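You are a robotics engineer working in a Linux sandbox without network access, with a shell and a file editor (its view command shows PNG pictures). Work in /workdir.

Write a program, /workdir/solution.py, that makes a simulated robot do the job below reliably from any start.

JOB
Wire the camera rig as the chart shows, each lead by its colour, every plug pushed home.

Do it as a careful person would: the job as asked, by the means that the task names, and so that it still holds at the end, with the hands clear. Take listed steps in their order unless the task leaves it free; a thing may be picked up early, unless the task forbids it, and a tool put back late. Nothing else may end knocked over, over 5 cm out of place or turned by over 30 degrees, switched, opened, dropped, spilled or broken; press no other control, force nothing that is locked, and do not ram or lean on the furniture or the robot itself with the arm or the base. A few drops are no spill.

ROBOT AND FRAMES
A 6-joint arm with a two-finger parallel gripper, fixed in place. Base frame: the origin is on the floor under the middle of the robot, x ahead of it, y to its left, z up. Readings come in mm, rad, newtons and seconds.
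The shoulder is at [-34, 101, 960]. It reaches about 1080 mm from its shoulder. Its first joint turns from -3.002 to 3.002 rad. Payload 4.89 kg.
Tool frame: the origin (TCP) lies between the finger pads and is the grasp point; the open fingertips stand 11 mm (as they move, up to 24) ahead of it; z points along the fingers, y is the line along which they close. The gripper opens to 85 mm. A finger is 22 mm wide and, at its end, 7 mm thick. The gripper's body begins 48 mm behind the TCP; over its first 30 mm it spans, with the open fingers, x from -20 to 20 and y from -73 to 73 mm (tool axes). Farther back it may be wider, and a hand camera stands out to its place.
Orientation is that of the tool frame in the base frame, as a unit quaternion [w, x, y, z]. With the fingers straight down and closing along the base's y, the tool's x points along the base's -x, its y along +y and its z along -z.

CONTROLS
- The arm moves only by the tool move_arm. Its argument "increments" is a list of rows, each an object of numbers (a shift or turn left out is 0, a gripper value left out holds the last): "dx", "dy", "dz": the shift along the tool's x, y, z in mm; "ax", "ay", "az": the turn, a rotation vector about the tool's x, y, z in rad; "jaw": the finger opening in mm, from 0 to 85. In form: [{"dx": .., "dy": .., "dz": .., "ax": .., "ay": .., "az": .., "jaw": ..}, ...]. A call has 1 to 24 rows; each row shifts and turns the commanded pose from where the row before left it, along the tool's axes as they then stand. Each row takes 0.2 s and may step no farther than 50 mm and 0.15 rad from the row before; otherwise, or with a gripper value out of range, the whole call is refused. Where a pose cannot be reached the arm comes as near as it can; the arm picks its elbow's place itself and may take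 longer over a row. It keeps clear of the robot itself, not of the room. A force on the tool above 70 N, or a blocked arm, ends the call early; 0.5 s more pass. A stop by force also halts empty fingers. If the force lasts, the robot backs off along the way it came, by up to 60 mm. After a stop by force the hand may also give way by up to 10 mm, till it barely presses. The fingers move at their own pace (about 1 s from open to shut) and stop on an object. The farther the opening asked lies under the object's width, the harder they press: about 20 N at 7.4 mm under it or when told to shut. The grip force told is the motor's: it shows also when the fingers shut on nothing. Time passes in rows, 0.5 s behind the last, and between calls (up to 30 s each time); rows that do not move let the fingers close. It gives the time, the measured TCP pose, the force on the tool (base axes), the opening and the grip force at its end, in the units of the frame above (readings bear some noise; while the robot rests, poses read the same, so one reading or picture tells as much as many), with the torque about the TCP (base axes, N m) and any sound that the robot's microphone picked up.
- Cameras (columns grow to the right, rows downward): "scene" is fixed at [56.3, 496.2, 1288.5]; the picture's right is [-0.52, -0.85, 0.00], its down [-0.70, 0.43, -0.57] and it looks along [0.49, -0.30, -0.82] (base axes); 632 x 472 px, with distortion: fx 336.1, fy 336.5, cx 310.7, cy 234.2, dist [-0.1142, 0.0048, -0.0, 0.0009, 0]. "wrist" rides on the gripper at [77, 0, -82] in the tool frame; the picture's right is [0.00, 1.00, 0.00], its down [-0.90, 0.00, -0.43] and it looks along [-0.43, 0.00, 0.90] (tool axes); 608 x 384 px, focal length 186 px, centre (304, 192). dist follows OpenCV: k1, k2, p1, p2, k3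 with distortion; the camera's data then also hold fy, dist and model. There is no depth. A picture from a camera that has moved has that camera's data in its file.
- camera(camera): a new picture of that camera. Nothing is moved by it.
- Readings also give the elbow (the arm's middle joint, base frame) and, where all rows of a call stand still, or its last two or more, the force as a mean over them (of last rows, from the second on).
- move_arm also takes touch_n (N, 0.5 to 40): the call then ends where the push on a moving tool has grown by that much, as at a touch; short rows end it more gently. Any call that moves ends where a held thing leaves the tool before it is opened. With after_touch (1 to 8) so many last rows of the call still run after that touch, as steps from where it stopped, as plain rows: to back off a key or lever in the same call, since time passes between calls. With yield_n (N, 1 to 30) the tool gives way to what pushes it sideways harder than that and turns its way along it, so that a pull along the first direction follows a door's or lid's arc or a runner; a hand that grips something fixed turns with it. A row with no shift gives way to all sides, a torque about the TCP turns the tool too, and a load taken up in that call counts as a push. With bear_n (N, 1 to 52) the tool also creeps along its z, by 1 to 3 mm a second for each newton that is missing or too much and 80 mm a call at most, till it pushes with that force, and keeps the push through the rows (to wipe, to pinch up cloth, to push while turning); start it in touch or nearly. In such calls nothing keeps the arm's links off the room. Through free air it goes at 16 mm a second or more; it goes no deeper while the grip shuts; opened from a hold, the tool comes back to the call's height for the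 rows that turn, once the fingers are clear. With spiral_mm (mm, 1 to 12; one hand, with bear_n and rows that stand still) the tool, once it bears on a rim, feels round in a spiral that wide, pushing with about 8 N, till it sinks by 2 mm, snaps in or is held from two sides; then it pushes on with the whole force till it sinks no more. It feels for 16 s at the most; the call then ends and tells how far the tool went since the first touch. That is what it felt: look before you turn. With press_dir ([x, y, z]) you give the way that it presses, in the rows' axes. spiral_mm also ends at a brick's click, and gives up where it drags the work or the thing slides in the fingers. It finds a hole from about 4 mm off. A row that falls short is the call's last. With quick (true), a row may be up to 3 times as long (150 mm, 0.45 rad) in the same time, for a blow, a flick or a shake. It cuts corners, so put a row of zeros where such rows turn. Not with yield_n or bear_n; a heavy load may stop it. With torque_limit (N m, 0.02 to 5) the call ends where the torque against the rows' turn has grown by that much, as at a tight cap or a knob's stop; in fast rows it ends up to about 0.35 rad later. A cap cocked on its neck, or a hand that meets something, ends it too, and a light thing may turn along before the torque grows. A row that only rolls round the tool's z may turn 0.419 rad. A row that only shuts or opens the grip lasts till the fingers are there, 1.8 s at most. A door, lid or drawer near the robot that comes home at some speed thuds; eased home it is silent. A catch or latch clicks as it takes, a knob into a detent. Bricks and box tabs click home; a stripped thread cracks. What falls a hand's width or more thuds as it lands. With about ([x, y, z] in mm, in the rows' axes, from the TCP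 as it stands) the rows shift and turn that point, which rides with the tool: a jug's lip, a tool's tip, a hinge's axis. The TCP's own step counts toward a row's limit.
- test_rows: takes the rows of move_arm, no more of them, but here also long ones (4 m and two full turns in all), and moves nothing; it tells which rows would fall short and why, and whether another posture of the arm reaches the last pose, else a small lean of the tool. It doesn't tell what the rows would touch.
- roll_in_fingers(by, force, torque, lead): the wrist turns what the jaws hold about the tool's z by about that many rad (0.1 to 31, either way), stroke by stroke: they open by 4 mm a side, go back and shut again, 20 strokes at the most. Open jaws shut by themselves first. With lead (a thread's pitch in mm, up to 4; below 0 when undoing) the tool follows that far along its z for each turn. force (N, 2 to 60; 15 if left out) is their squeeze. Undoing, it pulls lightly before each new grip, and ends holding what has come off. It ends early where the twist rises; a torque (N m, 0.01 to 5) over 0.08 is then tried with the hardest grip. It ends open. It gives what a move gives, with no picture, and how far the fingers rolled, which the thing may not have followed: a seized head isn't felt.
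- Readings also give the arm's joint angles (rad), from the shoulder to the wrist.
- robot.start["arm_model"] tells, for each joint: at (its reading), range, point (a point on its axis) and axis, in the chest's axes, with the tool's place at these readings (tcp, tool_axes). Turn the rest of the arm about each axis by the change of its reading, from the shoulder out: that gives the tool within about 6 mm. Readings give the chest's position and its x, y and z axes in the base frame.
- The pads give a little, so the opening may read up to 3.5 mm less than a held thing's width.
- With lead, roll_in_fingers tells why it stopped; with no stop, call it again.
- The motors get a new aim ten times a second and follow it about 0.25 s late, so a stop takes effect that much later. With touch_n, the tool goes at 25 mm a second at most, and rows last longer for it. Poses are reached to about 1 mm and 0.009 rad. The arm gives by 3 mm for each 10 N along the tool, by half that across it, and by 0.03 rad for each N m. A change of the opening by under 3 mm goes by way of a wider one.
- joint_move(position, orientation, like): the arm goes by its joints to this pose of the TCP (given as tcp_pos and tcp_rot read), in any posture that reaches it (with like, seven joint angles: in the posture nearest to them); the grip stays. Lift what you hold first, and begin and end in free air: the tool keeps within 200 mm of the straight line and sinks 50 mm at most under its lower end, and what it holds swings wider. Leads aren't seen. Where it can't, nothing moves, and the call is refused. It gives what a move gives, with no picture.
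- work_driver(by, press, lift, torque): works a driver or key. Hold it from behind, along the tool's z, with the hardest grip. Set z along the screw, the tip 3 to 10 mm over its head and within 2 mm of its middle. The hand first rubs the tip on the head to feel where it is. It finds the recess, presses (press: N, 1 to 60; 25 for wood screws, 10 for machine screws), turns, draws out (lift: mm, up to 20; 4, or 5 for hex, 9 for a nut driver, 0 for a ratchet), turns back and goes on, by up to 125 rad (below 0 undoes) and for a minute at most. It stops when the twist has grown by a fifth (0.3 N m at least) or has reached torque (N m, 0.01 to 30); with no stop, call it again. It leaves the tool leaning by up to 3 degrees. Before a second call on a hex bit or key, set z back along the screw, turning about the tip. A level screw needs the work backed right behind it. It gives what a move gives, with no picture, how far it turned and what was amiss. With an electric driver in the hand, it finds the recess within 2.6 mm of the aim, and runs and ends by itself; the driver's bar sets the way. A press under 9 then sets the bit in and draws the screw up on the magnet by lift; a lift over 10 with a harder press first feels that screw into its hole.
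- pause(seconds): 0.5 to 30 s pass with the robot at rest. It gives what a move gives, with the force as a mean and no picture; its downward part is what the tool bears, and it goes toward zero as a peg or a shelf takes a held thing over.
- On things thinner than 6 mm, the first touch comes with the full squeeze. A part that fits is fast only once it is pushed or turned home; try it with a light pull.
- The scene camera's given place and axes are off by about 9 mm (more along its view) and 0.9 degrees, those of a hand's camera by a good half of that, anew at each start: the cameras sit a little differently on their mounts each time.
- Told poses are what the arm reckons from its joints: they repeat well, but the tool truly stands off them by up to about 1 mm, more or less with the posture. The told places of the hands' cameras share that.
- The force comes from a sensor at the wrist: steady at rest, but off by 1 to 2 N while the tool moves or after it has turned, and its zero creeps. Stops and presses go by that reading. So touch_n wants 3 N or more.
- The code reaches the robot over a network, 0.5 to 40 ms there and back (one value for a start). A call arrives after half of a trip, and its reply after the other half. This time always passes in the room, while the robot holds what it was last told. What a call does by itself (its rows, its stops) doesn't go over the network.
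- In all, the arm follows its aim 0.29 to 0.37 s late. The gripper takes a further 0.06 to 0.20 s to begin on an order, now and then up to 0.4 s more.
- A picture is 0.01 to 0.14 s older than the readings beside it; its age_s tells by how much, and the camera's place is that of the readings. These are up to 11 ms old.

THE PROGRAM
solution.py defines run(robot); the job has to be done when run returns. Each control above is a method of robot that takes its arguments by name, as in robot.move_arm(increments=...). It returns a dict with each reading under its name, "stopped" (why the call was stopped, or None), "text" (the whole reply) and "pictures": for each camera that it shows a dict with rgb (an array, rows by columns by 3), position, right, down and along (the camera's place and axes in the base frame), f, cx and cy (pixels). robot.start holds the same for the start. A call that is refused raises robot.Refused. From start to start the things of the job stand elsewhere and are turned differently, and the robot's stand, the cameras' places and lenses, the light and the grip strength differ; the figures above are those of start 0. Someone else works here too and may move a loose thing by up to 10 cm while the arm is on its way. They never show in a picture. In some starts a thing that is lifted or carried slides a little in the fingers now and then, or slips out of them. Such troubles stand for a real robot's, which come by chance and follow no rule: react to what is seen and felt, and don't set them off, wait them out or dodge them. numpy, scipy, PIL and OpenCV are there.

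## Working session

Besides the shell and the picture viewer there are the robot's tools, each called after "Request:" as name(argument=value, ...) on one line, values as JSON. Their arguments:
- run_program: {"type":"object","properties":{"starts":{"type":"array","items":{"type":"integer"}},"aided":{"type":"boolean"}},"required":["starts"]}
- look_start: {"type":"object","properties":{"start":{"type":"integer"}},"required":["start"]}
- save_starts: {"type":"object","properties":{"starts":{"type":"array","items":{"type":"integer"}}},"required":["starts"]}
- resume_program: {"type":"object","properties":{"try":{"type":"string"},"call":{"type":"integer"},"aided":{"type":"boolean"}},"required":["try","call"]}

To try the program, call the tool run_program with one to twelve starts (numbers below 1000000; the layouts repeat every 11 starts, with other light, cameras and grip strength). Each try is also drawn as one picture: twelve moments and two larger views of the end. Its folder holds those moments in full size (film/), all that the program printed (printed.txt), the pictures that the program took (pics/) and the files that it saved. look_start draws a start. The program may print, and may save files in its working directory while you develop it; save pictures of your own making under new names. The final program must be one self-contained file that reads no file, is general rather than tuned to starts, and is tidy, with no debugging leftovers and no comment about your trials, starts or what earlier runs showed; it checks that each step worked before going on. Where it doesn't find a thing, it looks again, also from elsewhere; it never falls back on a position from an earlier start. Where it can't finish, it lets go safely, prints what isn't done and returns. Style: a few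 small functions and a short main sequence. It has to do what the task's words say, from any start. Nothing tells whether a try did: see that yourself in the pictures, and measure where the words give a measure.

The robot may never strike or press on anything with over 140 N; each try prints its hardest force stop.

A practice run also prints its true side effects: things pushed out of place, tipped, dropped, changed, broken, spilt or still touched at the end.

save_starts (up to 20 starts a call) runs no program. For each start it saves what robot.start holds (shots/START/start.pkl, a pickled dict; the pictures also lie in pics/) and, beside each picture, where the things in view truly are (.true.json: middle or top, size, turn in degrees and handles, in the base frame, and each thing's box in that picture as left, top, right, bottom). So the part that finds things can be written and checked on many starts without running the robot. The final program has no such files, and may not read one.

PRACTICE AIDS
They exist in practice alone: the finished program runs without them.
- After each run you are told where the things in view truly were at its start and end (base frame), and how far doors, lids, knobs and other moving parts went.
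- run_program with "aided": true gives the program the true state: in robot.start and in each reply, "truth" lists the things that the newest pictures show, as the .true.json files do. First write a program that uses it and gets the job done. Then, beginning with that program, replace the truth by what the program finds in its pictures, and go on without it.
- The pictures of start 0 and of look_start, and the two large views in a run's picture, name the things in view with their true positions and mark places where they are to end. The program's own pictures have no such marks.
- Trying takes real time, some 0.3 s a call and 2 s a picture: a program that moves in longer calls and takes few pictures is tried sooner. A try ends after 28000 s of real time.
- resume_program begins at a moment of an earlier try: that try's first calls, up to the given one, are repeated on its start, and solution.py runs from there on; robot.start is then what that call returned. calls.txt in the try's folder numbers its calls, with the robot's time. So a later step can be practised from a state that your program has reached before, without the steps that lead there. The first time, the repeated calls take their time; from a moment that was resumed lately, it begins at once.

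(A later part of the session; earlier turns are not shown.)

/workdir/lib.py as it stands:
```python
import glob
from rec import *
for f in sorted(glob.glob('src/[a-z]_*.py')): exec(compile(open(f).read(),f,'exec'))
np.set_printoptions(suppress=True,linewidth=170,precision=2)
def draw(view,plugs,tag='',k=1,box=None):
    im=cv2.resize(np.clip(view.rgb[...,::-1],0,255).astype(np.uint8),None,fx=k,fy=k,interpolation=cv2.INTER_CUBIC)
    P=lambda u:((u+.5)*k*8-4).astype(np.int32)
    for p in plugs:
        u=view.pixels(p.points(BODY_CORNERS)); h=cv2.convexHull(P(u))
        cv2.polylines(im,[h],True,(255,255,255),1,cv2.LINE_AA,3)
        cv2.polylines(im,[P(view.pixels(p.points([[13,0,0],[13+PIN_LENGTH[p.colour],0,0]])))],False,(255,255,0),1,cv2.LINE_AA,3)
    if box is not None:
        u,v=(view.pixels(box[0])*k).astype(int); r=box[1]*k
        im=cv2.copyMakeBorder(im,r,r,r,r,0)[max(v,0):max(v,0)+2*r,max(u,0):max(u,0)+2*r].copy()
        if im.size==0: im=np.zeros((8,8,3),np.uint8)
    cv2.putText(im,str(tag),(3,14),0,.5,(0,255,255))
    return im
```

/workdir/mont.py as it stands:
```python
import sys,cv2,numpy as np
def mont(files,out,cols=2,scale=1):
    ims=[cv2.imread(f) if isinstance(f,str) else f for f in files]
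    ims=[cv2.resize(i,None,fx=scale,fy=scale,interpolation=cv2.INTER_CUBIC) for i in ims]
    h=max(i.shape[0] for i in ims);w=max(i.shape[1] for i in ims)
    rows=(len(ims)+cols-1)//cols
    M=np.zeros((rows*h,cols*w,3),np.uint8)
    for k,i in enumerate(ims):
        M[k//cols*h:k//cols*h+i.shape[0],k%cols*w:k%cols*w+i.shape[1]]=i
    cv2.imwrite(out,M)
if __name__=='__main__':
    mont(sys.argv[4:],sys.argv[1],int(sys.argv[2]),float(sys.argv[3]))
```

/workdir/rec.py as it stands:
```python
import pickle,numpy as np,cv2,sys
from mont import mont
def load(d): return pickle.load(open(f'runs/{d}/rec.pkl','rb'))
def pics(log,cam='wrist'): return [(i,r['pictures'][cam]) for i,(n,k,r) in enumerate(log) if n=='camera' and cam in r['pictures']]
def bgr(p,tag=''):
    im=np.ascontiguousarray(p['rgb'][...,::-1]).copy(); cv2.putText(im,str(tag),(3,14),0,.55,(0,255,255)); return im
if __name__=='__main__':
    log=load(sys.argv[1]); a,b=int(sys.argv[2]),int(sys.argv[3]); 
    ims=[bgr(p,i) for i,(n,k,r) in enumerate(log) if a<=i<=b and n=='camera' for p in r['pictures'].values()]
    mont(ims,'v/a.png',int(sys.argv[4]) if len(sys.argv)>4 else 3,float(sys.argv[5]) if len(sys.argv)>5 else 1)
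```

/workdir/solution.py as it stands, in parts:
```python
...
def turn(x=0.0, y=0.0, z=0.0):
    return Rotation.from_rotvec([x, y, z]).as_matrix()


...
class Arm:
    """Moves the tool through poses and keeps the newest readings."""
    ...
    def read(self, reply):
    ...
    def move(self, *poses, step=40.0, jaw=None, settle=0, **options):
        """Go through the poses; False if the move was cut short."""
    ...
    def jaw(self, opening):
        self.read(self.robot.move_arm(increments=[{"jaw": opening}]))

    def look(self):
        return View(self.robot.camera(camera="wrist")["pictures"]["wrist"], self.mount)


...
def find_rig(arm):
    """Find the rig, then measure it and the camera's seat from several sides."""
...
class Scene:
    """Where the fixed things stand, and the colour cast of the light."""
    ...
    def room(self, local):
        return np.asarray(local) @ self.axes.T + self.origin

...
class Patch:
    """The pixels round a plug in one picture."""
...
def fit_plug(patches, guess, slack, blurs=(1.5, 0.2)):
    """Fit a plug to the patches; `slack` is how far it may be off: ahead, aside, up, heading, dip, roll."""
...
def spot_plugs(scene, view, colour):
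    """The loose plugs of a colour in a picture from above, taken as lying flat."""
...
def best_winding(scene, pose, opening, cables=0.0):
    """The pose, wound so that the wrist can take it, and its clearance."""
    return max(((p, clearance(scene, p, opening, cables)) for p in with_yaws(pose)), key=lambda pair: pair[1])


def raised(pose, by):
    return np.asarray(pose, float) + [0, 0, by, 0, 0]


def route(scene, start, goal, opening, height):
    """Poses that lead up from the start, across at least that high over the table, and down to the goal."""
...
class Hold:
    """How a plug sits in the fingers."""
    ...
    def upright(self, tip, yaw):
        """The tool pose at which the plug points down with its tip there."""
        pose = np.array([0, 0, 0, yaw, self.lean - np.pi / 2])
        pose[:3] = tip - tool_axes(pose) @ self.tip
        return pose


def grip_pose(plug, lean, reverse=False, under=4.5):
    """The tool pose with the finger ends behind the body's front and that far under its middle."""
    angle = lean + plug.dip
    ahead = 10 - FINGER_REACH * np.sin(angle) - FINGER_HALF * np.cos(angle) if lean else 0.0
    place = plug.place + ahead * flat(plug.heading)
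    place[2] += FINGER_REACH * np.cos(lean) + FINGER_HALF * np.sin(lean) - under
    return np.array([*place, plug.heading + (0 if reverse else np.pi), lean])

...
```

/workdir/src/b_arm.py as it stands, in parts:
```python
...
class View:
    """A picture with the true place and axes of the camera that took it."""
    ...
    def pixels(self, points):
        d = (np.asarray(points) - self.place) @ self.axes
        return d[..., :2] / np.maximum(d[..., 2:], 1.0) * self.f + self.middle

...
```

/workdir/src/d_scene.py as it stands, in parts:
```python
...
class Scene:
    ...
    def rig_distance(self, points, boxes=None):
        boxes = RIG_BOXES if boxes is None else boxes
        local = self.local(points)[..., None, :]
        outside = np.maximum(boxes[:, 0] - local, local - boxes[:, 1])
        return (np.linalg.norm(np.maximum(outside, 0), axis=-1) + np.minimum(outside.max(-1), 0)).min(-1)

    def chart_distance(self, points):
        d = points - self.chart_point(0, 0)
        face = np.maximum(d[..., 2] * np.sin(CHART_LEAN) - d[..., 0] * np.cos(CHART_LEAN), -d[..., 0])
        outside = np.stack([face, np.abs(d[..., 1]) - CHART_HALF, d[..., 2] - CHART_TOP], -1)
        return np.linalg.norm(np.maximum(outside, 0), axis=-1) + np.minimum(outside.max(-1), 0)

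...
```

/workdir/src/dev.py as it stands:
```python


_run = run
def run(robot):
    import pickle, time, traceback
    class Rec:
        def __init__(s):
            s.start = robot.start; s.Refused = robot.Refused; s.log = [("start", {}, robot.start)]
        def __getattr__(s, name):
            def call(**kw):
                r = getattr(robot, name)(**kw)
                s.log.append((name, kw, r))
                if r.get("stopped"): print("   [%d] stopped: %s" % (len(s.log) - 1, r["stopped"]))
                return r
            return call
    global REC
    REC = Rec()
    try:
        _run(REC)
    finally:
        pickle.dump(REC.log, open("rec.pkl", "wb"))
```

View /workdir/v/a.png

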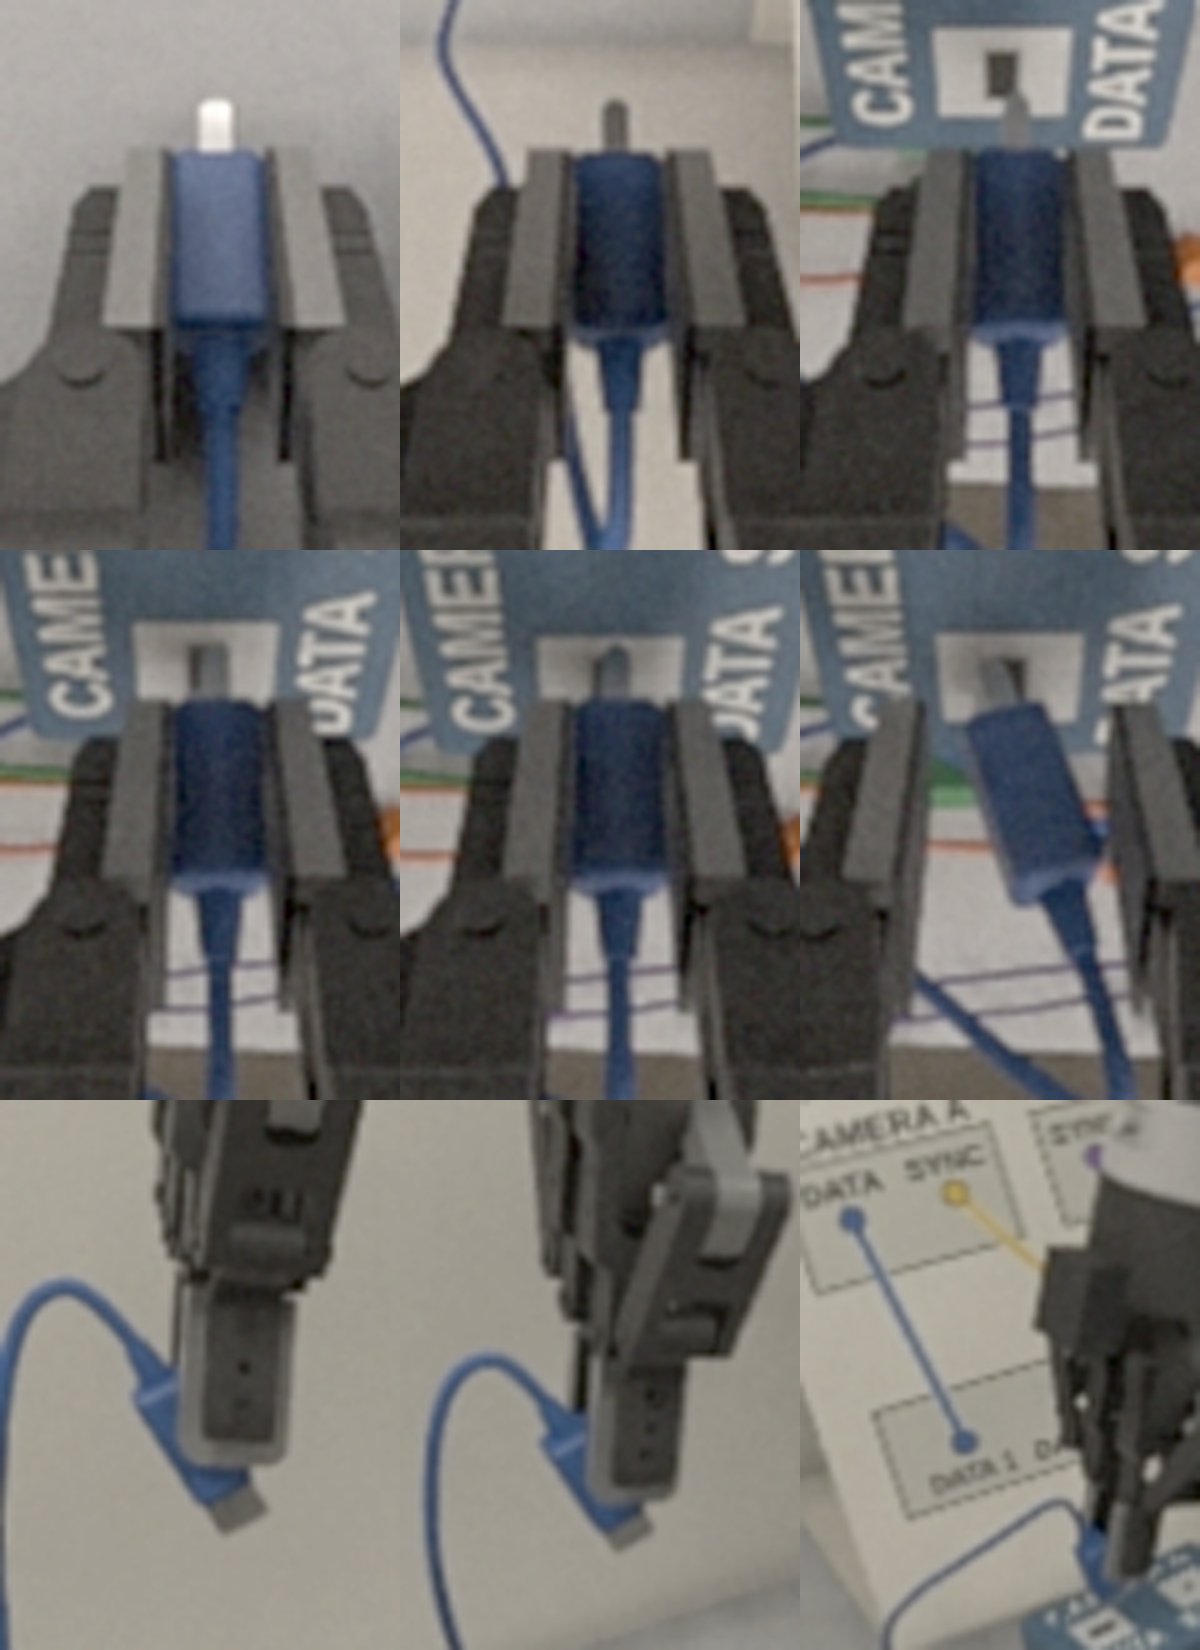

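```bash
cd /workdir; cat > e5.py <<'E'
def travel(arm,scene,goal,opening=85,height=170,**kw):
    goal=best_winding(scene,np.array(goal,float),opening)[0]
    return arm.move(*route(scene,arm.pose,goal,opening,height),**kw)
def info(arm,tag,ref=None):
    r=arm.reply; print(tag,len(REC.log)-1,(arm.pose-(0 if ref is None else ref)).round(2),'F',r['force'],'w',r['width'],[l for l in r['text'].split('\n') if not any(l.startswith(k) for k in ('clock','tcp_','force','ft_','width','grasp','joint','elbow','chest','mean'))])
def run(robot):
    np.set_printoptions(suppress=True,precision=2,linewidth=200)
    arm=Arm(robot)
    rig,views=find_rig(arm)
    x,y,z,_=rig
    sides=[]
    for s in (1,-1):
        arm.move([x+90,y+s*300,z+186,0,0.15],settle=1); sides.append(arm.look())
    scene=Scene(rig,views+sides)
    for colour,sock in (('blue',6),('yellow',7)):
        plugs=spot_plugs(scene,sides[1],colour)
        plug=min(plugs,key=lambda p:p.place[1])
        vs=[]
        for ahead,aside,up in ((-40,60,50),(-40,-60,50)):
            p=plug.place+turn(z=plug.heading)@[ahead,aside,up]
            travel(arm,scene,[*p,plug.heading+np.pi,0],height=60,settle=1,jaw=85.); vs.append(arm.look())
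        print(fit_plug([Patch(scene,v,plug.colour,plug.place) for v in vs],plug,[8,8,8,.5,.3,.3]))
        plug=fit_plug([Patch(scene,v,plug.colour,plug.place) for v in vs],plug,[8,8,0,.5,0,0]); print(plug)
        pose,gap=best_winding(scene,grip_pose(plug,1.1),30); print(pose,gap)
        travel(arm,scene,raised(pose,30),30,height=100,jaw=30.,settle=2); v=arm.look()
        plug=fit_plug([Patch(scene,v,plug.colour,plug.place)],plug,[8,8,0,.5,0,0]); print(plug)
        pose,gap=best_winding(scene,grip_pose(plug,1.1),30)
        arm.move(raised(pose,8),step=15); arm.move(pose,step=2,touch_n=5,settle=0)
        arm.jaw(0.); v=arm.look()
        plug=fit_plug([Patch(scene,v,plug.colour,plug.place)],plug,[8,8,0,.5,0,0]); print(plug)
        hold=Hold(plug,arm.place,arm.axes); print(hold.place,hold.lean,hold.tip)
        up=hold.upright(scene.sockets[sock],scene.yaw+np.pi/2)
        arm.move(raised(arm.pose,100))
        arm.move([plug.place[0]+30,plug.place[1],scene.table+450,0,up[4]],step=30)
        land=scene.room([10,142+290,0])
        arm.move([*land[:2],scene.table+450,up[3],up[4]],step=30,settle=3)
        arm.move([land[0],land[1]-50,scene.table+350,up[3],up[4]],step=20)
        arm.move(raised(up,50),raised(up,4),step=20,settle=2); v=arm.look(); info(arm,'hover',up)
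        for k in range(-1,17,2):
            arm.move(raised(up,-k),step=5,settle=2); info(arm,'push %d'%k,up)
            if arm.reply['force'][2]>22: break
        arm.look()
        for k in range(5):
            arm.move(raised(arm.pose,3),step=5,settle=2); info(arm,'pull',up)
        for off in ((0,0),(1.5,0),(0,1.5),(-2.5,-2.5)):
            arm.move(raised(up,8),step=5); arm.move(up+[*off,2,0,0],step=5,settle=1)
            t=arm.reply['clock']
            arm.read(robot.move_arm(increments=[{"dx":0.}]*3,bear_n=25,spiral_mm=5,press_dir=list(map(float,-arm.axes[2])))); info(arm,'spiral %s %.1f'%(off,arm.reply['clock']-t),up); print(arm.reply['stopped'])
            arm.look()
        arm.jaw(26.); info(arm,'open',up); arm.look()
        back=arm.pose.copy(); back[:3]-=50*arm.axes[:,2]
        arm.move(back,step=15); arm.look()
        arm.move(raised(back,100)); robot.camera(camera='scene')
        travel(arm,scene,[x+90,y+200,z+186,0,0.15],jaw=85.,settle=1); arm.look(); robot.camera(camera='scene')
E
cat src/[a-z]_*.py e5.py src/dev.py > solution.py
```

```text
(no output)
```

Request:
run_program(starts=[1])

```text
start 1: the program ran to its end; ended at 223 s after 126 calls; force stops 0; side effects: none; picture: runs/007_start1/film.png
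truly, at the start (base frame, mm): blue lead middle [631.0, -186.0, 743.0]; blue plug middle [519.0, -215.0, 747.0], turned -133.0 degrees; blue plug middle [507.0, -177.0, 747.0], turned 126.0 degrees; green lead middle [798.0, 385.0, 743.0]; green plug middle [683.0, 345.0, 747.0], turned 80.0 degrees; green plug middle [676.0, 384.0, 747.0], turned 21.0 degrees; yellow lead middle [735.0, -357.0, 743.0]; yellow plug middle [618.0, -314.0, 747.0], turned -49.0 degrees; yellow plug middle [638.0, -279.0, 747.0], turned -60.0 degrees; purple lead middle [628.0, 579.0, 743.0]; purple plug middle [527.0, 506.0, 747.0], turned 6.0 degrees; purple plug middle [509.0, 542.0, 747.0], turned -4.0 degrees; orange lead middle [706.0, 424.0, 743.0]; orange plug middle [580.0, 411.0, 747.0], turned -156.0 degrees; orange plug middle [592.0, 450.0, 747.0], turned -15.0 degrees; red lead middle [687.0, -105.0, 743.0]
truly, at the end (base frame, mm): blue lead middle [639.0, 373.0, 785.0]; blue plug middle [675.0, 252.0, 818.0], turned 99.0 degrees; blue plug middle [531.0, 531.0, 760.0], turned -147.0 degrees; green lead middle [798.0, 385.0, 743.0]; green plug middle [683.0, 345.0, 747.0], turned 80.0 degrees; green plug middle [676.0, 384.0, 747.0], turned -94.0 degrees; yellow lead middle [640.0, 345.0, 787.0]; yellow plug middle [682.0, 205.0, 816.0], turned 99.0 degrees; yellow plug middle [521.0, 505.0, 761.0], turned 163.0 degrees; purple lead middle [628.0, 579.0, 743.0]; purple plug middle [527.0, 506.0, 747.0], turned 135.0 degrees; purple plug middle [509.0, 542.0, 747.0], turned 146.0 degrees; orange lead middle [706.0, 424.0, 743.0]; orange plug middle [580.0, 411.0, 747.0], turned -125.0 degrees; orange plug middle [592.0, 450.0, 747.0], turned -15.0 degrees; red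 lead middle [687.0, -105.0, 743.0]
.   -0.  ] F [-0.6, -0.9, 18.0] w 14.1 []
pull 98 [ 0.5  -0.49  0.92 -0.   -0.  ] F [1.5, -1.2, 11.1] w 14.1 []
pull 99 [ 0.2  -0.39  1.12 -0.    0.  ] F [2.4, -0.8, 5.1] w 14.1 []
pull 100 [-0.7   0.11  1.62 -0.    0.01] F [-0.2, -2.4, -1.0] w 14.1 []
pull 101 [-1.2   0.31  3.52 -0.    0.01] F [-1.4, -2.2, -4.4] w 14.1 []
   [104] stopped: stopped in row 3: it sank and bears again, or is held from two sides; the commanded pose is now the measured one
spiral (0, 0) 6.5 104 [ -1.4   -0.49 -13.18   0.03  -0.05] F [-1.3, -2.0, -1.9] w 14.1 ['the tool went since the first touch: [-1.1, 0.0, -14.3]', 'heard: snap', 'stopped in row 3: it sank and bears again, or is held from two sides; the commanded pose is now the measured one']
stopped in row 3: it sank and bears again, or is held from two sides; the commanded pose is now the measured one
   [108] stopped: stopped in row 3: it sank and bears again, or is held from two sides; the commanded pose is now the measured one
spiral (1.5, 0) 9.2 108 [ -2.1   -0.09 -12.98   0.01  -0.04] F [-3.7, -3.3, -0.4] w 14.1 ['the tool went since the first touch: [-3.4, 0.7, -14.3]', 'heard: snap', 'stopped in row 3: it sank and bears again, or is held from two sides; the commanded pose is now the measured one']
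stopped in row 3: it sank and bears again, or is held from two sides; the commanded pose is now the measured one
   [112] stopped: stopped in row 3: it sank and bears again, or is held from two sides; the commanded pose is now the measured one
spiral (0, 1.5) 5.3 112 [ -1.9   -0.29 -13.28   0.01  -0.04] F [-1.3, -0.8, -0.6] w 14.1 ['the tool went since the first touch: [-2.2, -1.9, -14.1]', 'heard: snap', 'stopped in row 3: it sank and bears again, or is held from two sides; the commanded pose is now the measured one']
stopped in row 3: it sank and bears again, or is held from two sides; the commanded pose is now the measured one
   [116] stopped: stopped in row 3: it sank and bears again, or is held from two sides; the commanded pose is now the measured one
spiral (-2.5, -2.5) 6.6 116 [ -2.2   -0.79 -13.48   0.01  -0.06] F [-1.6, -1.3, -2.8] w 14.1 ['the tool went since the first touch: [0.5, 1.5, -14.7]', 'heard: snap', 'stopped in row 3: it sank and bears again, or is held from two sides; the commanded pose is now the measured one']
stopped in row 3: it sank and bears again, or is held from two sides; the commanded pose is now the measured one
open 118 [ -2.2   -0.99 -14.38   0.01  -0.06] F [-0.9, -2.2, -3.1] w 26.1 []
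```

```bash
cd /workdir; cut -c1-260 runs/007_start1/printed.txt | grep -v '^stopped\|^   \['; python3 rec.py 007_start1 17 130 4 0.8
```

```text
guess [579.61  95.99 772.82   0.14]
cal [571.16  92.9  784.14   0.14  -2.62  -4.54 -10.31  -0.    -0.     0.  ] [12, 10, 10, 11, 10, 10] 0.21179900587491898
blue [ 518.5 -217.3  746.8 -163.9    1.7    1. ] m0.291
blue [ 518.4 -217.3  747.1 -163.9    0.     0. ] m0.293
[ 534.17 -212.77  763.32    0.28    1.1 ] 18.983087031954597
blue [ 518.3 -217.5  747.1 -163.8    0.     0. ] m0.091
blue [ 518.7 -218.7  747.1 -163.6    0.     0. ] m0.109
[-6.87 -1.04 21.45] 1.0925347636411276 [ 3.26 -1.05 40.98]
hover 33 [-0.45  1.59  1.28  0.   -0.  ] F [-0.5, -1.8, -2.2] w 14.1 []
push -1 34 [-0.35  0.09  1.58  0.    0.  ] F [0.1, -1.9, -2.7] w 14.1 []
push 1 35 [ 0.55 -0.31  0.48  0.   -0.  ] F [-0.7, -1.4, 1.5] w 14.1 []
push 3 36 [ 1.15  0.89 -1.92  0.   -0.  ] F [3.9, 1.2, 2.7] w 14.1 []
push 5 37 [ 1.55  1.19 -3.62  0.   -0.  ] F [5.5, 4.9, 4.8] w 14.1 []
push 7 38 [ 0.95  0.49 -5.22 -0.   -0.01] F [11.1, 7.6, 7.8] w 14.1 []
push 9 39 [ 1.45  1.19 -8.42  0.    0.  ] F [12.6, 10.9, 10.2] w 14.1 ['heard: snap']
push 11 40 [ 1.15  0.99 -8.52 -0.   -0.  ] F [15.7, 13.4, 14.2] w 14.1 []
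push 13 41 [ 0.85  0.49 -8.62 -0.   -0.01] F [18.7, 17.7, 22.9] w 14.1 []
pull 43 [ 0.85  0.69 -8.52 -0.   -0.01] F [20.5, 15.2, 15.5] w 14.1 []
pull 44 [ 0.85  0.69 -8.52 -0.   -0.  ] F [21.0, 16.7, 9.0] w 14.4 []
pull 45 [ 0.85  0.79 -8.42 -0.   -0.  ] F [21.8, 16.2, 2.4] w 14.4 []
pull 46 [-0.45  0.09 -8.42 -0.    0.01] F [18.8, 14.1, -3.3] w 14.4 []
pull 47 [-2.45 -0.71 -7.92  0.    0.01] F [13.9, 11.2, -8.1] w 14.4 []
spiral (0, 0) 7.8 50 [-3.15 -1.81 -8.82  0.01 -0.05] F [-0.9, -1.6, -0.3] w 14.1 ['the tool went since the first touch: [-3.8, -1.8, -9.1]', 'heard: snap', 'stopped in row 3: it sank and bears again, or is held from two sides; the commanded pose is now the mea
spiral (1.5, 0) 8.9 54 [-2.65 -1.41 -8.92  0.   -0.03] F [-0.3, -2.6, -0.1] w 14.1 ['the tool went since the first touch: [-4.2, -0.7, -9.0]', 'heard: snap', 'stopped in row 3: it sank and bears again, or is held from two sides; the commanded pose is now the m
spiral (0, 1.5) 6.0 58 [-2.95 -1.31 -8.82  0.02 -0.03] F [-0.3, -2.3, 0.0] w 14.1 ['the tool went since the first touch: [-3.1, -2.9, -8.9]', 'heard: snap', 'stopped in row 3: it sank and bears again, or is held from two sides; the commanded pose is now the me
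spiral (-2.5, -2.5) 6.3 62 [-3.05 -1.31 -8.62  0.01 -0.03] F [-0.5, -2.8, 0.7] w 14.1 ['the tool went since the first touch: [-1.1, 1.5, -9.2]', 'heard: snap', 'stopped in row 3: it sank and bears again, or is held from two sides; the commanded pose is now the
open 64 [-2.75 -1.41 -9.72  0.01 -0.03] F [-0.9, -1.6, -2.4] w 26.1 []
yellow [ 620.5 -317.7  746.6  150.8    1.6   -1.7] m0.280
yellow [ 620.4 -317.7  747.1  150.8    0.     0. ] m0.283
[ 634.7  -325.66  763.32   -0.51    1.1 ] -100.0
yellow [ 620.1 -317.3  747.1  151.3    0.     0. ] m0.095
yellow [ 619.9 -318.1  747.1  151.2    0.     0. ] m0.147
[-9.16 -1.34 20.31] 1.0938195543860287 [ 3.24 -1.25 44.3 ]
hover 91 [ 2.9   1.11  3.22 -0.   -0.  ] F [-1.3, -2.3, -3.4] w 14.1 []
push -1 92 [ 0.8   0.31  1.42 -0.   -0.  ] F [-1.1, -1.1, -2.1] w 14.1 []
push 1 93 [ 0.7  -0.19  1.12  0.   -0.01] F [0.3, -0.9, 2.3] w 14.1 []
push 3 94 [ 0.3  -0.09  1.02  0.   -0.  ] F [1.1, -0.5, 12.1] w 14.1 []
push 5 95 [ 0.4  -0.49  0.72  0.   -0.01] F [-1.9, -1.4, 24.9] w 14.1 []
pull 97 [ 0.4  -0.49  0.82  0.   -0.  ] F [-0.6, -0.9, 18.0] w 14.1 []
pull 98 [ 0.5  -0.49  0.92 -0.   -0.  ] F [1.5, -1.2, 11.1] w 14.1 []
pull 99 [ 0.2  -0.39  1.12 -0.    0.  ] F [2.4, -0.8, 5.1] w 14.1 []
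pull 100 [-0.7   0.11  1.62 -0.    0.01] F [-0.2, -2.4, -1.0] w 14.1 []
pull 101 [-1.2   0.31  3.52 -0.    0.01] F [-1.4, -2.2, -4.4] w 14.1 []
spiral (0, 0) 6.5 104 [ -1.4   -0.49 -13.18   0.03  -0.05] F [-1.3, -2.0, -1.9] w 14.1 ['the tool went since the first touch: [-1.1, 0.0, -14.3]', 'heard: snap', 'stopped in row 3: it sank and bears again, or is held from two sides; the commanded pose is now t
spiral (1.5, 0) 9.2 108 [ -2.1   -0.09 -12.98   0.01  -0.04] F [-3.7, -3.3, -0.4] w 14.1 ['the tool went since the first touch: [-3.4, 0.7, -14.3]', 'heard: snap', 'stopped in row 3: it sank and bears again, or is held from two sides; the commanded pose is now
spiral (0, 1.5) 5.3 112 [ -1.9   -0.29 -13.28   0.01  -0.04] F [-1.3, -0.8, -0.6] w 14.1 ['the tool went since the first touch: [-2.2, -1.9, -14.1]', 'heard: snap', 'stopped in row 3: it sank and bears again, or is held from two sides; the commanded pose is no
spiral (-2.5, -2.5) 6.6 116 [ -2.2   -0.79 -13.48   0.01  -0.06] F [-1.6, -1.3, -2.8] w 14.1 ['the tool went since the first touch: [0.5, 1.5, -14.7]', 'heard: snap', 'stopped in row 3: it sank and bears again, or is held from two sides; the commanded pose is 
open 118 [ -2.2   -0.99 -14.38   0.01  -0.06] F [-0.9, -2.2, -3.1] w 26.1 []
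```

View /workdir/v/a.png

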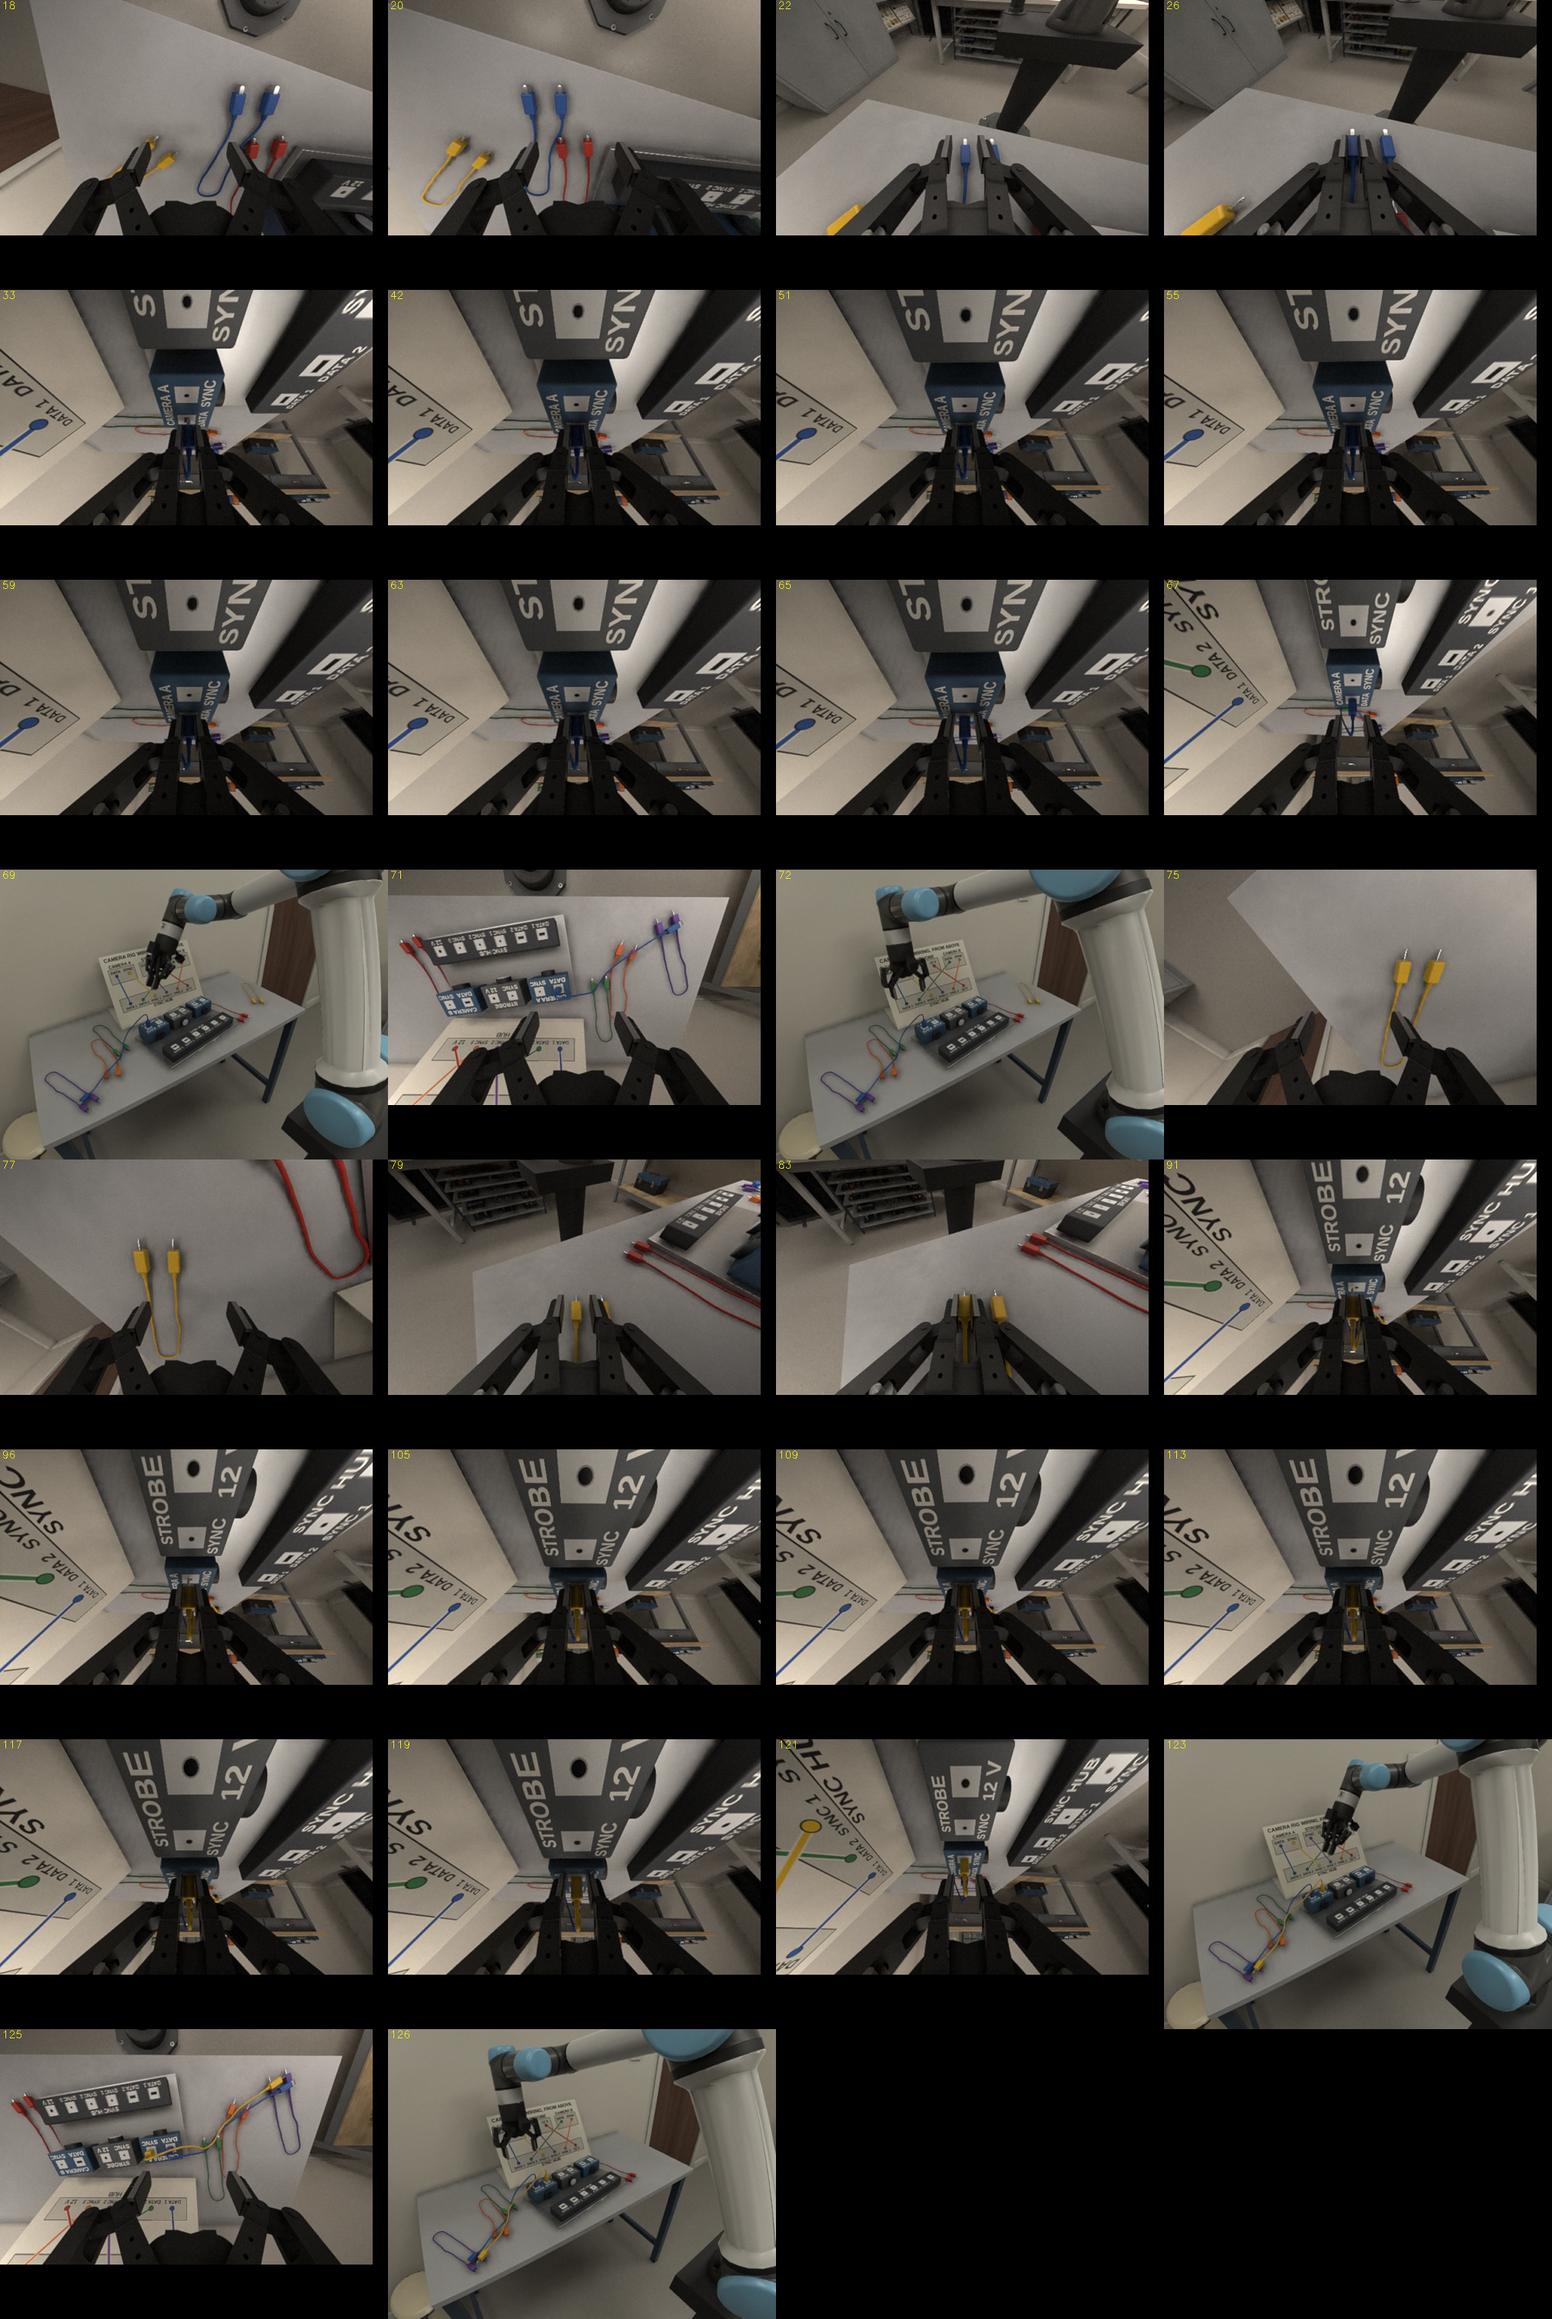

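```bash
cd /workdir; cat > t6.py <<'E'
from lib import *
log=load(sys.argv[1])
def pose(r):
    w,x,y,z=r['tcp_rot']; return np.array(r['tcp_pos'],float),Rotation.from_quat([x,y,z,w]).as_matrix()
p,R=pose(log[0][2]); pm,Rm=p.copy(),R.copy()
for i,(n,k,r) in enumerate(log[:int(sys.argv[2])]):
    if n!='move_arm': continue
    p2,R2=pm.copy(),Rm.copy(); still=0
    for row in k['increments']:
        d=np.array([row.get(a,0) for a in ('dx','dy','dz')]); w=turn(*[row.get(a,0) for a in ('ax','ay','az')])
        p=p+R@d; R=R@w; p2=p2+R2@d; R2=R2@w
        still=still+1 if not d.any() else 0
    pm,Rm=pose(r)
    print(i,len(k['increments']),still,'cmd',(pm-p).round(1),(1000*Rotation.from_matrix(Rm@R.T).as_rotvec()).round(0),'meas',(pm-p2).round(1),(1000*Rotation.from_matrix(Rm@R2.T).as_rotvec()).round(0),r['force'],'STOP' if r['stopped'] else '')
    if r['stopped']: p,R=pm.copy(),Rm.copy()
E
python3 t6.py 007_start1 52; python3 - <<'E'
import pickle
log=pickle.load(open('/workdir/runs/007_start1/rec.pkl','rb'))
print(log[50][2]['text']); print(log[50][2].keys()); print(log[49][2]['text'])
E
```

```text
1 4 1 cmd [-0.4 -0.2  0.1] [-2. -2. -0.] meas [-0.4 -0.2  0.1] [-2. -2. -0.] [0.0, -0.2, 0.6] 
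3 14 2 cmd [-0.4 -0.6 -0.5] [3. 2. 1.] meas [-0.2 -0.2 -0.6] [5. 4. 1.] [-0.8, -1.3, -1.0] 
5 23 2 cmd [-0.5 -0.7 -0.7] [-3.  3.  0.] meas [-0.1 -0.1 -0.2] [-6.  1. -1.] [1.7, 1.0, 0.6] 
7 13 2 cmd [-0.5 -1.  -0.1] [ 4.  1. -2.] meas [-0.  -0.2  0.6] [ 7. -2. -2.] [0.9, -0.2, -1.0] 
9 10 2 cmd [-0.9 -0.2 -0.6] [-3. -5. -3.] meas [-0.4  0.9 -0.4] [-7. -6. -1.] [0.0, 0.1, -0.1] 
11 5 2 cmd [-0.5 -0.3 -0.5] [ 1. -1.  2.] meas [ 0.5 -0.2  0.1] [4. 4. 6.] [0.5, -0.3, -0.5] 
13 9 1 cmd [-1.5 -0.3 -0.9] [-1. -1.  4.] meas [-0.4  0.  -0.6] [-2.  0.  2.] [0.2, 0.2, 0.0] 
15 17 1 cmd [-0.8 -1.1 -1.4] [ 0. -0. -4.] meas [-1.9 -0.8 -1.1] [ 1.  0. -8.] [0.3, 0.5, 0.1] 
17 10 1 cmd [-0.5 -1.2 -1.7] [-1.  5.  3.] meas [ 0.5 -0.4 -0.2] [-1.  6.  7.] [-0.1, -0.7, -0.1] 
19 7 1 cmd [-1.  -0.9 -1.4] [-2.  1. -1.] meas [-0.2  0.4  0.2] [-1. -4. -3.] [0.1, -0.6, -0.6] 
21 16 2 cmd [-0.5 -1.1 -1.8] [ 1.  3. -4.] meas [ 0.5 -0.2 -0.5] [ 3.  1. -3.] [-0.8, -0.1, 1.0] 
23 2 0 cmd [-0.3 -1.3 -1.4] [ 3.  2. -0.] meas [ 0.2 -0.2  0.4] [ 1. -1.  4.] [-0.1, -0.7, 0.8] 
24 5 0 cmd [-0.6 -1.4 -1.6] [ 5. -0.  5.] meas [-0.3 -0.2 -0.2] [ 3. -2.  5.] [-0.5, 0.2, 0.0] 
25 1 1 cmd [-0.7 -1.4 -1.6] [ 1. -6.  4.] meas [-0.1  0.   0. ] [-5. -6. -2.] [-0.4, 0.3, 0.5] 
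27 3 0 cmd [-0.8 -1.1 -1.4] [0. 0. 3.] meas [0.6 0.4 0.2] [-1.  7. -0.] [-1.1, -0.2, -0.8] 
28 18 0 cmd [-0.7 -0.9 -1.6] [-0. -2. -3.] meas [-0.1  0.2 -0.1] [-1. -2. -6.] [0.2, 0.1, -3.3] 
29 24 0 cmd [-1.4 -0.6 -2.2] [-1. -4.  2.] meas [-2.9  0.2 -0.2] [-1. -2.  5.] [-0.5, -1.6, -2.9] 
30 4 3 cmd [-1.5 -1.2 -2.2] [-2. -4. -3.] meas [ 0.  -0.5  0. ] [-0.  1. -6.] [0.1, -2.4, -3.1] 
31 6 0 cmd [-1.4 -1.4 -1.7] [-3. -7. -6.] meas [-0.1 -0.   0.5] [-1. -4. -3.] [-0.3, -1.8, -2.4] 
32 23 2 cmd [-1.5 -1.5 -2.5] [ 1. -3. -5.] meas [-0.5  1.6 -2.7] [4. 5. 1.] [-0.5, -1.8, -2.2] 
34 3 2 cmd [-1.9 -1.4 -1.9] [-1. -4. -4.] meas [-0.4  0.1  0.6] [-2. -2.  1.] [0.1, -1.9, -2.7] 
35 3 2 cmd [-1.3 -1.7 -0.4] [ 0. -6. -3.] meas [ 0.5 -0.3  1.5] [ 1. -1.  1.] [-0.7, -1.4, 1.5] 
36 3 2 cmd [-0.1 -0.8  0.7] [  6. -14.  -3.] meas [1.1 0.9 1.1] [ 6. -8.  1.] [3.9, 1.2, 2.7] 
37 3 2 cmd [1.4 0.4 2. ] [  9. -15.  -0.] meas [1.5 1.2 1.4] [ 3. -0.  3.] [5.5, 4.9, 4.8] 
38 3 2 cmd [2.4 0.9 3.8] [ 21. -21.  -4.] meas [0.9 0.5 1.8] [12. -7. -4.] [11.1, 7.6, 7.8] 
39 3 2 cmd [4.  2.2 4.3] [ 21. -24.  -3.] meas [1.4 1.2 0.6] [-0. -3.  1.] [12.6, 10.9, 10.2] 
40 3 2 cmd [5.2 3.2 6.8] [ 26. -34.  -6.] meas [1.1 1.  2.5] [ 5. -9. -2.] [15.7, 13.4, 14.2] 
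41 3 2 cmd [ 6.2  3.8 11.1] [ 36. -34.  -6.] meas [0.8 0.5 4.4] [10. -0. -0.] [18.7, 17.7, 22.9] 
43 3 2 cmd [6.1 3.9 8.2] [ 32. -37.  -8.] meas [ 0.   0.2 -2.9] [-4. -3. -2.] [20.5, 15.2, 15.5] 
44 3 2 cmd [5.9 3.8 5.2] [ 29. -37.  -8.] meas [ 0.  0. -3.] [-3.  0. -1.] [21.0, 16.7, 9.0] 
45 3 2 cmd [5.8 3.8 2.3] [ 26. -37.  -8.] meas [ 0.   0.1 -2.9] [-3.  0.  0.] [21.8, 16.2, 2.4] 
46 3 2 cmd [ 4.4  3.  -0.7] [ 18. -30.  -7.] meas [-1.3 -0.7 -3. ] [-8.  7.  2.] [18.8, 14.1, -3.3] 
47 3 2 cmd [ 2.3  2.2 -3.2] [ 12. -18.  -3.] meas [-2.  -0.8 -2.5] [-6. 11.  4.] [13.9, 11.2, -8.1] 
48 4 0 cmd [-2.  -1.5 -2.1] [-6. -3. -0.] meas [-4.1 -3.5  1.1] [-19.  16.   3.] [-0.6, -1.5, -2.8] 
49 3 1 cmd [-1.5 -1.8 -1.7] [-1. -6.  2.] meas [ 0.4 -0.2  0.4] [ 6. -3.  2.] [-0.2, -1.0, -2.9] 
50 3 3 cmd [ -5.1  -3.4 -12.9] [39.  3.  9.] meas [ -3.6  -1.6 -11.2] [39.  8.  7.] [-0.9, -1.6, -0.3] STOP
clock: 86.3
tcp_pos: [677.7, 234.2, 833.4]
tcp_rot: [-0.169, 0.733, -0.629, -0.196]
force: [-0.9, -1.6, -0.3]
mean force: [-0.44, -1.89, 5.84]
ft_torque: [0.28, 0.02, 0.05]
width: 14.1
grasp_force: 31.6
joint angles: [-0.031, 0.593, 0.0, 1.698, 2.19, 1.058, -1.778]
elbow: [298.0, 0.1, 1312.1]
joints allow a turn about the tool's z of: [4.712, -1.222]
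the tool went since the first touch: [-3.8, -1.8, -9.1]
chest position: [0.1, 0.1, 960.0]
chest axes: [[1.0, 0.0, 0.0], [0.0, 1.0, 0.0], [0.0, 0.0, 1.0]]
heard: snap
stopped in row 3: it sank and bears again, or is held from two sides; the commanded pose is now the measured one
dict_keys(['stopped', 'text', 'clock', 'tcp_pos', 'tcp_rot', 'force', 'mean force', 'ft_torque', 'width', 'grasp_force', 'joint angles', 'elbow', "joints allow a turn about the tool's z of", 'the tool went since the first touch', 'chest position', 'chest axes', 'heard', 'stopped in row 3', 'pictures'])
clock: 78.5
tcp_pos: [681.3, 235.8, 844.6]
tcp_rot: [-0.158, 0.735, -0.635, -0.18]
force: [-0.2, -1.0, -2.9]
ft_torque: [0.28, 0.06, 0.09]
width: 14.1
grasp_force: 31.8
joint angles: [-0.016, 0.578, 0.0, 1.681, 2.178, 1.093, -1.751]
elbow: [292.0, 2.8, 1316.2]
joints allow a turn about the tool's z of: [4.712, -1.222]
chest position: [0.1, 0.1, 960.0]
chest axes: [[1.0, 0.0, 0.0], [0.0, 1.0, 0.0], [0.0, 0.0, 1.0]]
```

```bash
cd /workdir; cat t4.py | head -40; python3 - <<'E'
import pickle
s=pickle.load(open('/workdir/survey.pkl','rb'))
print(type(s), list(s)[:12] if isinstance(s,dict) else len(s))
v=s[list(s)[0]] if isinstance(s,dict) else s[0]
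print(type(v),[type(a) for a in v], [len(a) for a in v])
E
```

```text
from lib import *
import time,json
D=pickle.load(open('survey.pkl','rb'))
ims=[]
for s,(rig,m,P) in D.items():
    vs=[View(p,m) for p in P]
    sc=Scene(rig,vs[:6]+vs[-2:])
    T=[t for t in json.load(open(f'shots/{s}/pics/000_scene.true.json'))['things'] if 'plug' in t['name']]
    t0=time.time(); line=f'{s} mid {sc.middle:.0f} '
    for v in vs[-2:]:
        pl=[p for c in HUES for p in spot_plugs(sc,v,c)]
        for p in pl:
            c=p.points([(PIN_LENGTH[p.colour]-11)/2,0,0])
            d=min([np.linalg.norm(c-t['centre']) for t in T if t['name'].startswith(p.colour)] or [-1])
            line+=f'{p.colour[0]}{d:.0f}/{p.misfit:.2f} '
        ims.append(draw(v,pl,s)[:230,100:500])
    print(line,round(time.time()-t0,1))
mont(ims,'v/a.png',4,1.2)
<class 'dict'> [0, 2, 3, 4, 5, 6, 7, 8, 9, 10]
<class 'tuple'> [<class 'numpy.ndarray'>, <class 'numpy.ndarray'>, <class 'list'>] [4, 6, 9]
```

```bash
cd /workdir; cat > t7.py <<'E'
from lib import *
D=pickle.load(open('survey.pkl','rb'))
ims=[]
for s,(rig,m,P) in D.items():
    vs=[View(p,m) for p in P]
    sc=Scene(rig,vs[:6]+vs[-2:])
    xs=sc.front+np.arange(480,-10,-1.5); ys=sc.middle+np.arange(560,-560,-1.5)
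    g=np.stack(np.broadcast_arrays(xs[:,None],ys[None],sc.table+3),-1)
    a,b=[cv2.remap(v.rgb*sc.gain,v.pixels(g).astype(np.float32),None,cv2.INTER_LINEAR) for v in vs[-2:]]
    if vs[-1].place[1]>vs[-2].place[1]: a,b=b,a
    im=np.where((g[...,1]>sc.origin[1])[...,None],a,b)
    im=np.clip(im*1.3,0,255).astype(np.uint8)[...,::-1].copy()
    im[np.abs(sc.rig_distance(g))<1]=(0,255,255); im[np.abs(sc.chart_distance(g)-1)<1]=(0,255,255)
    cv2.putText(im,f'{s} front {sc.front:.0f} mid {sc.middle:.0f}',(3,14),0,.55,(0,255,255))
    ims.append(im)
mont(ims,'v/a.png',2,1)
E
python3 t7.py
```

```text
(no output)
```

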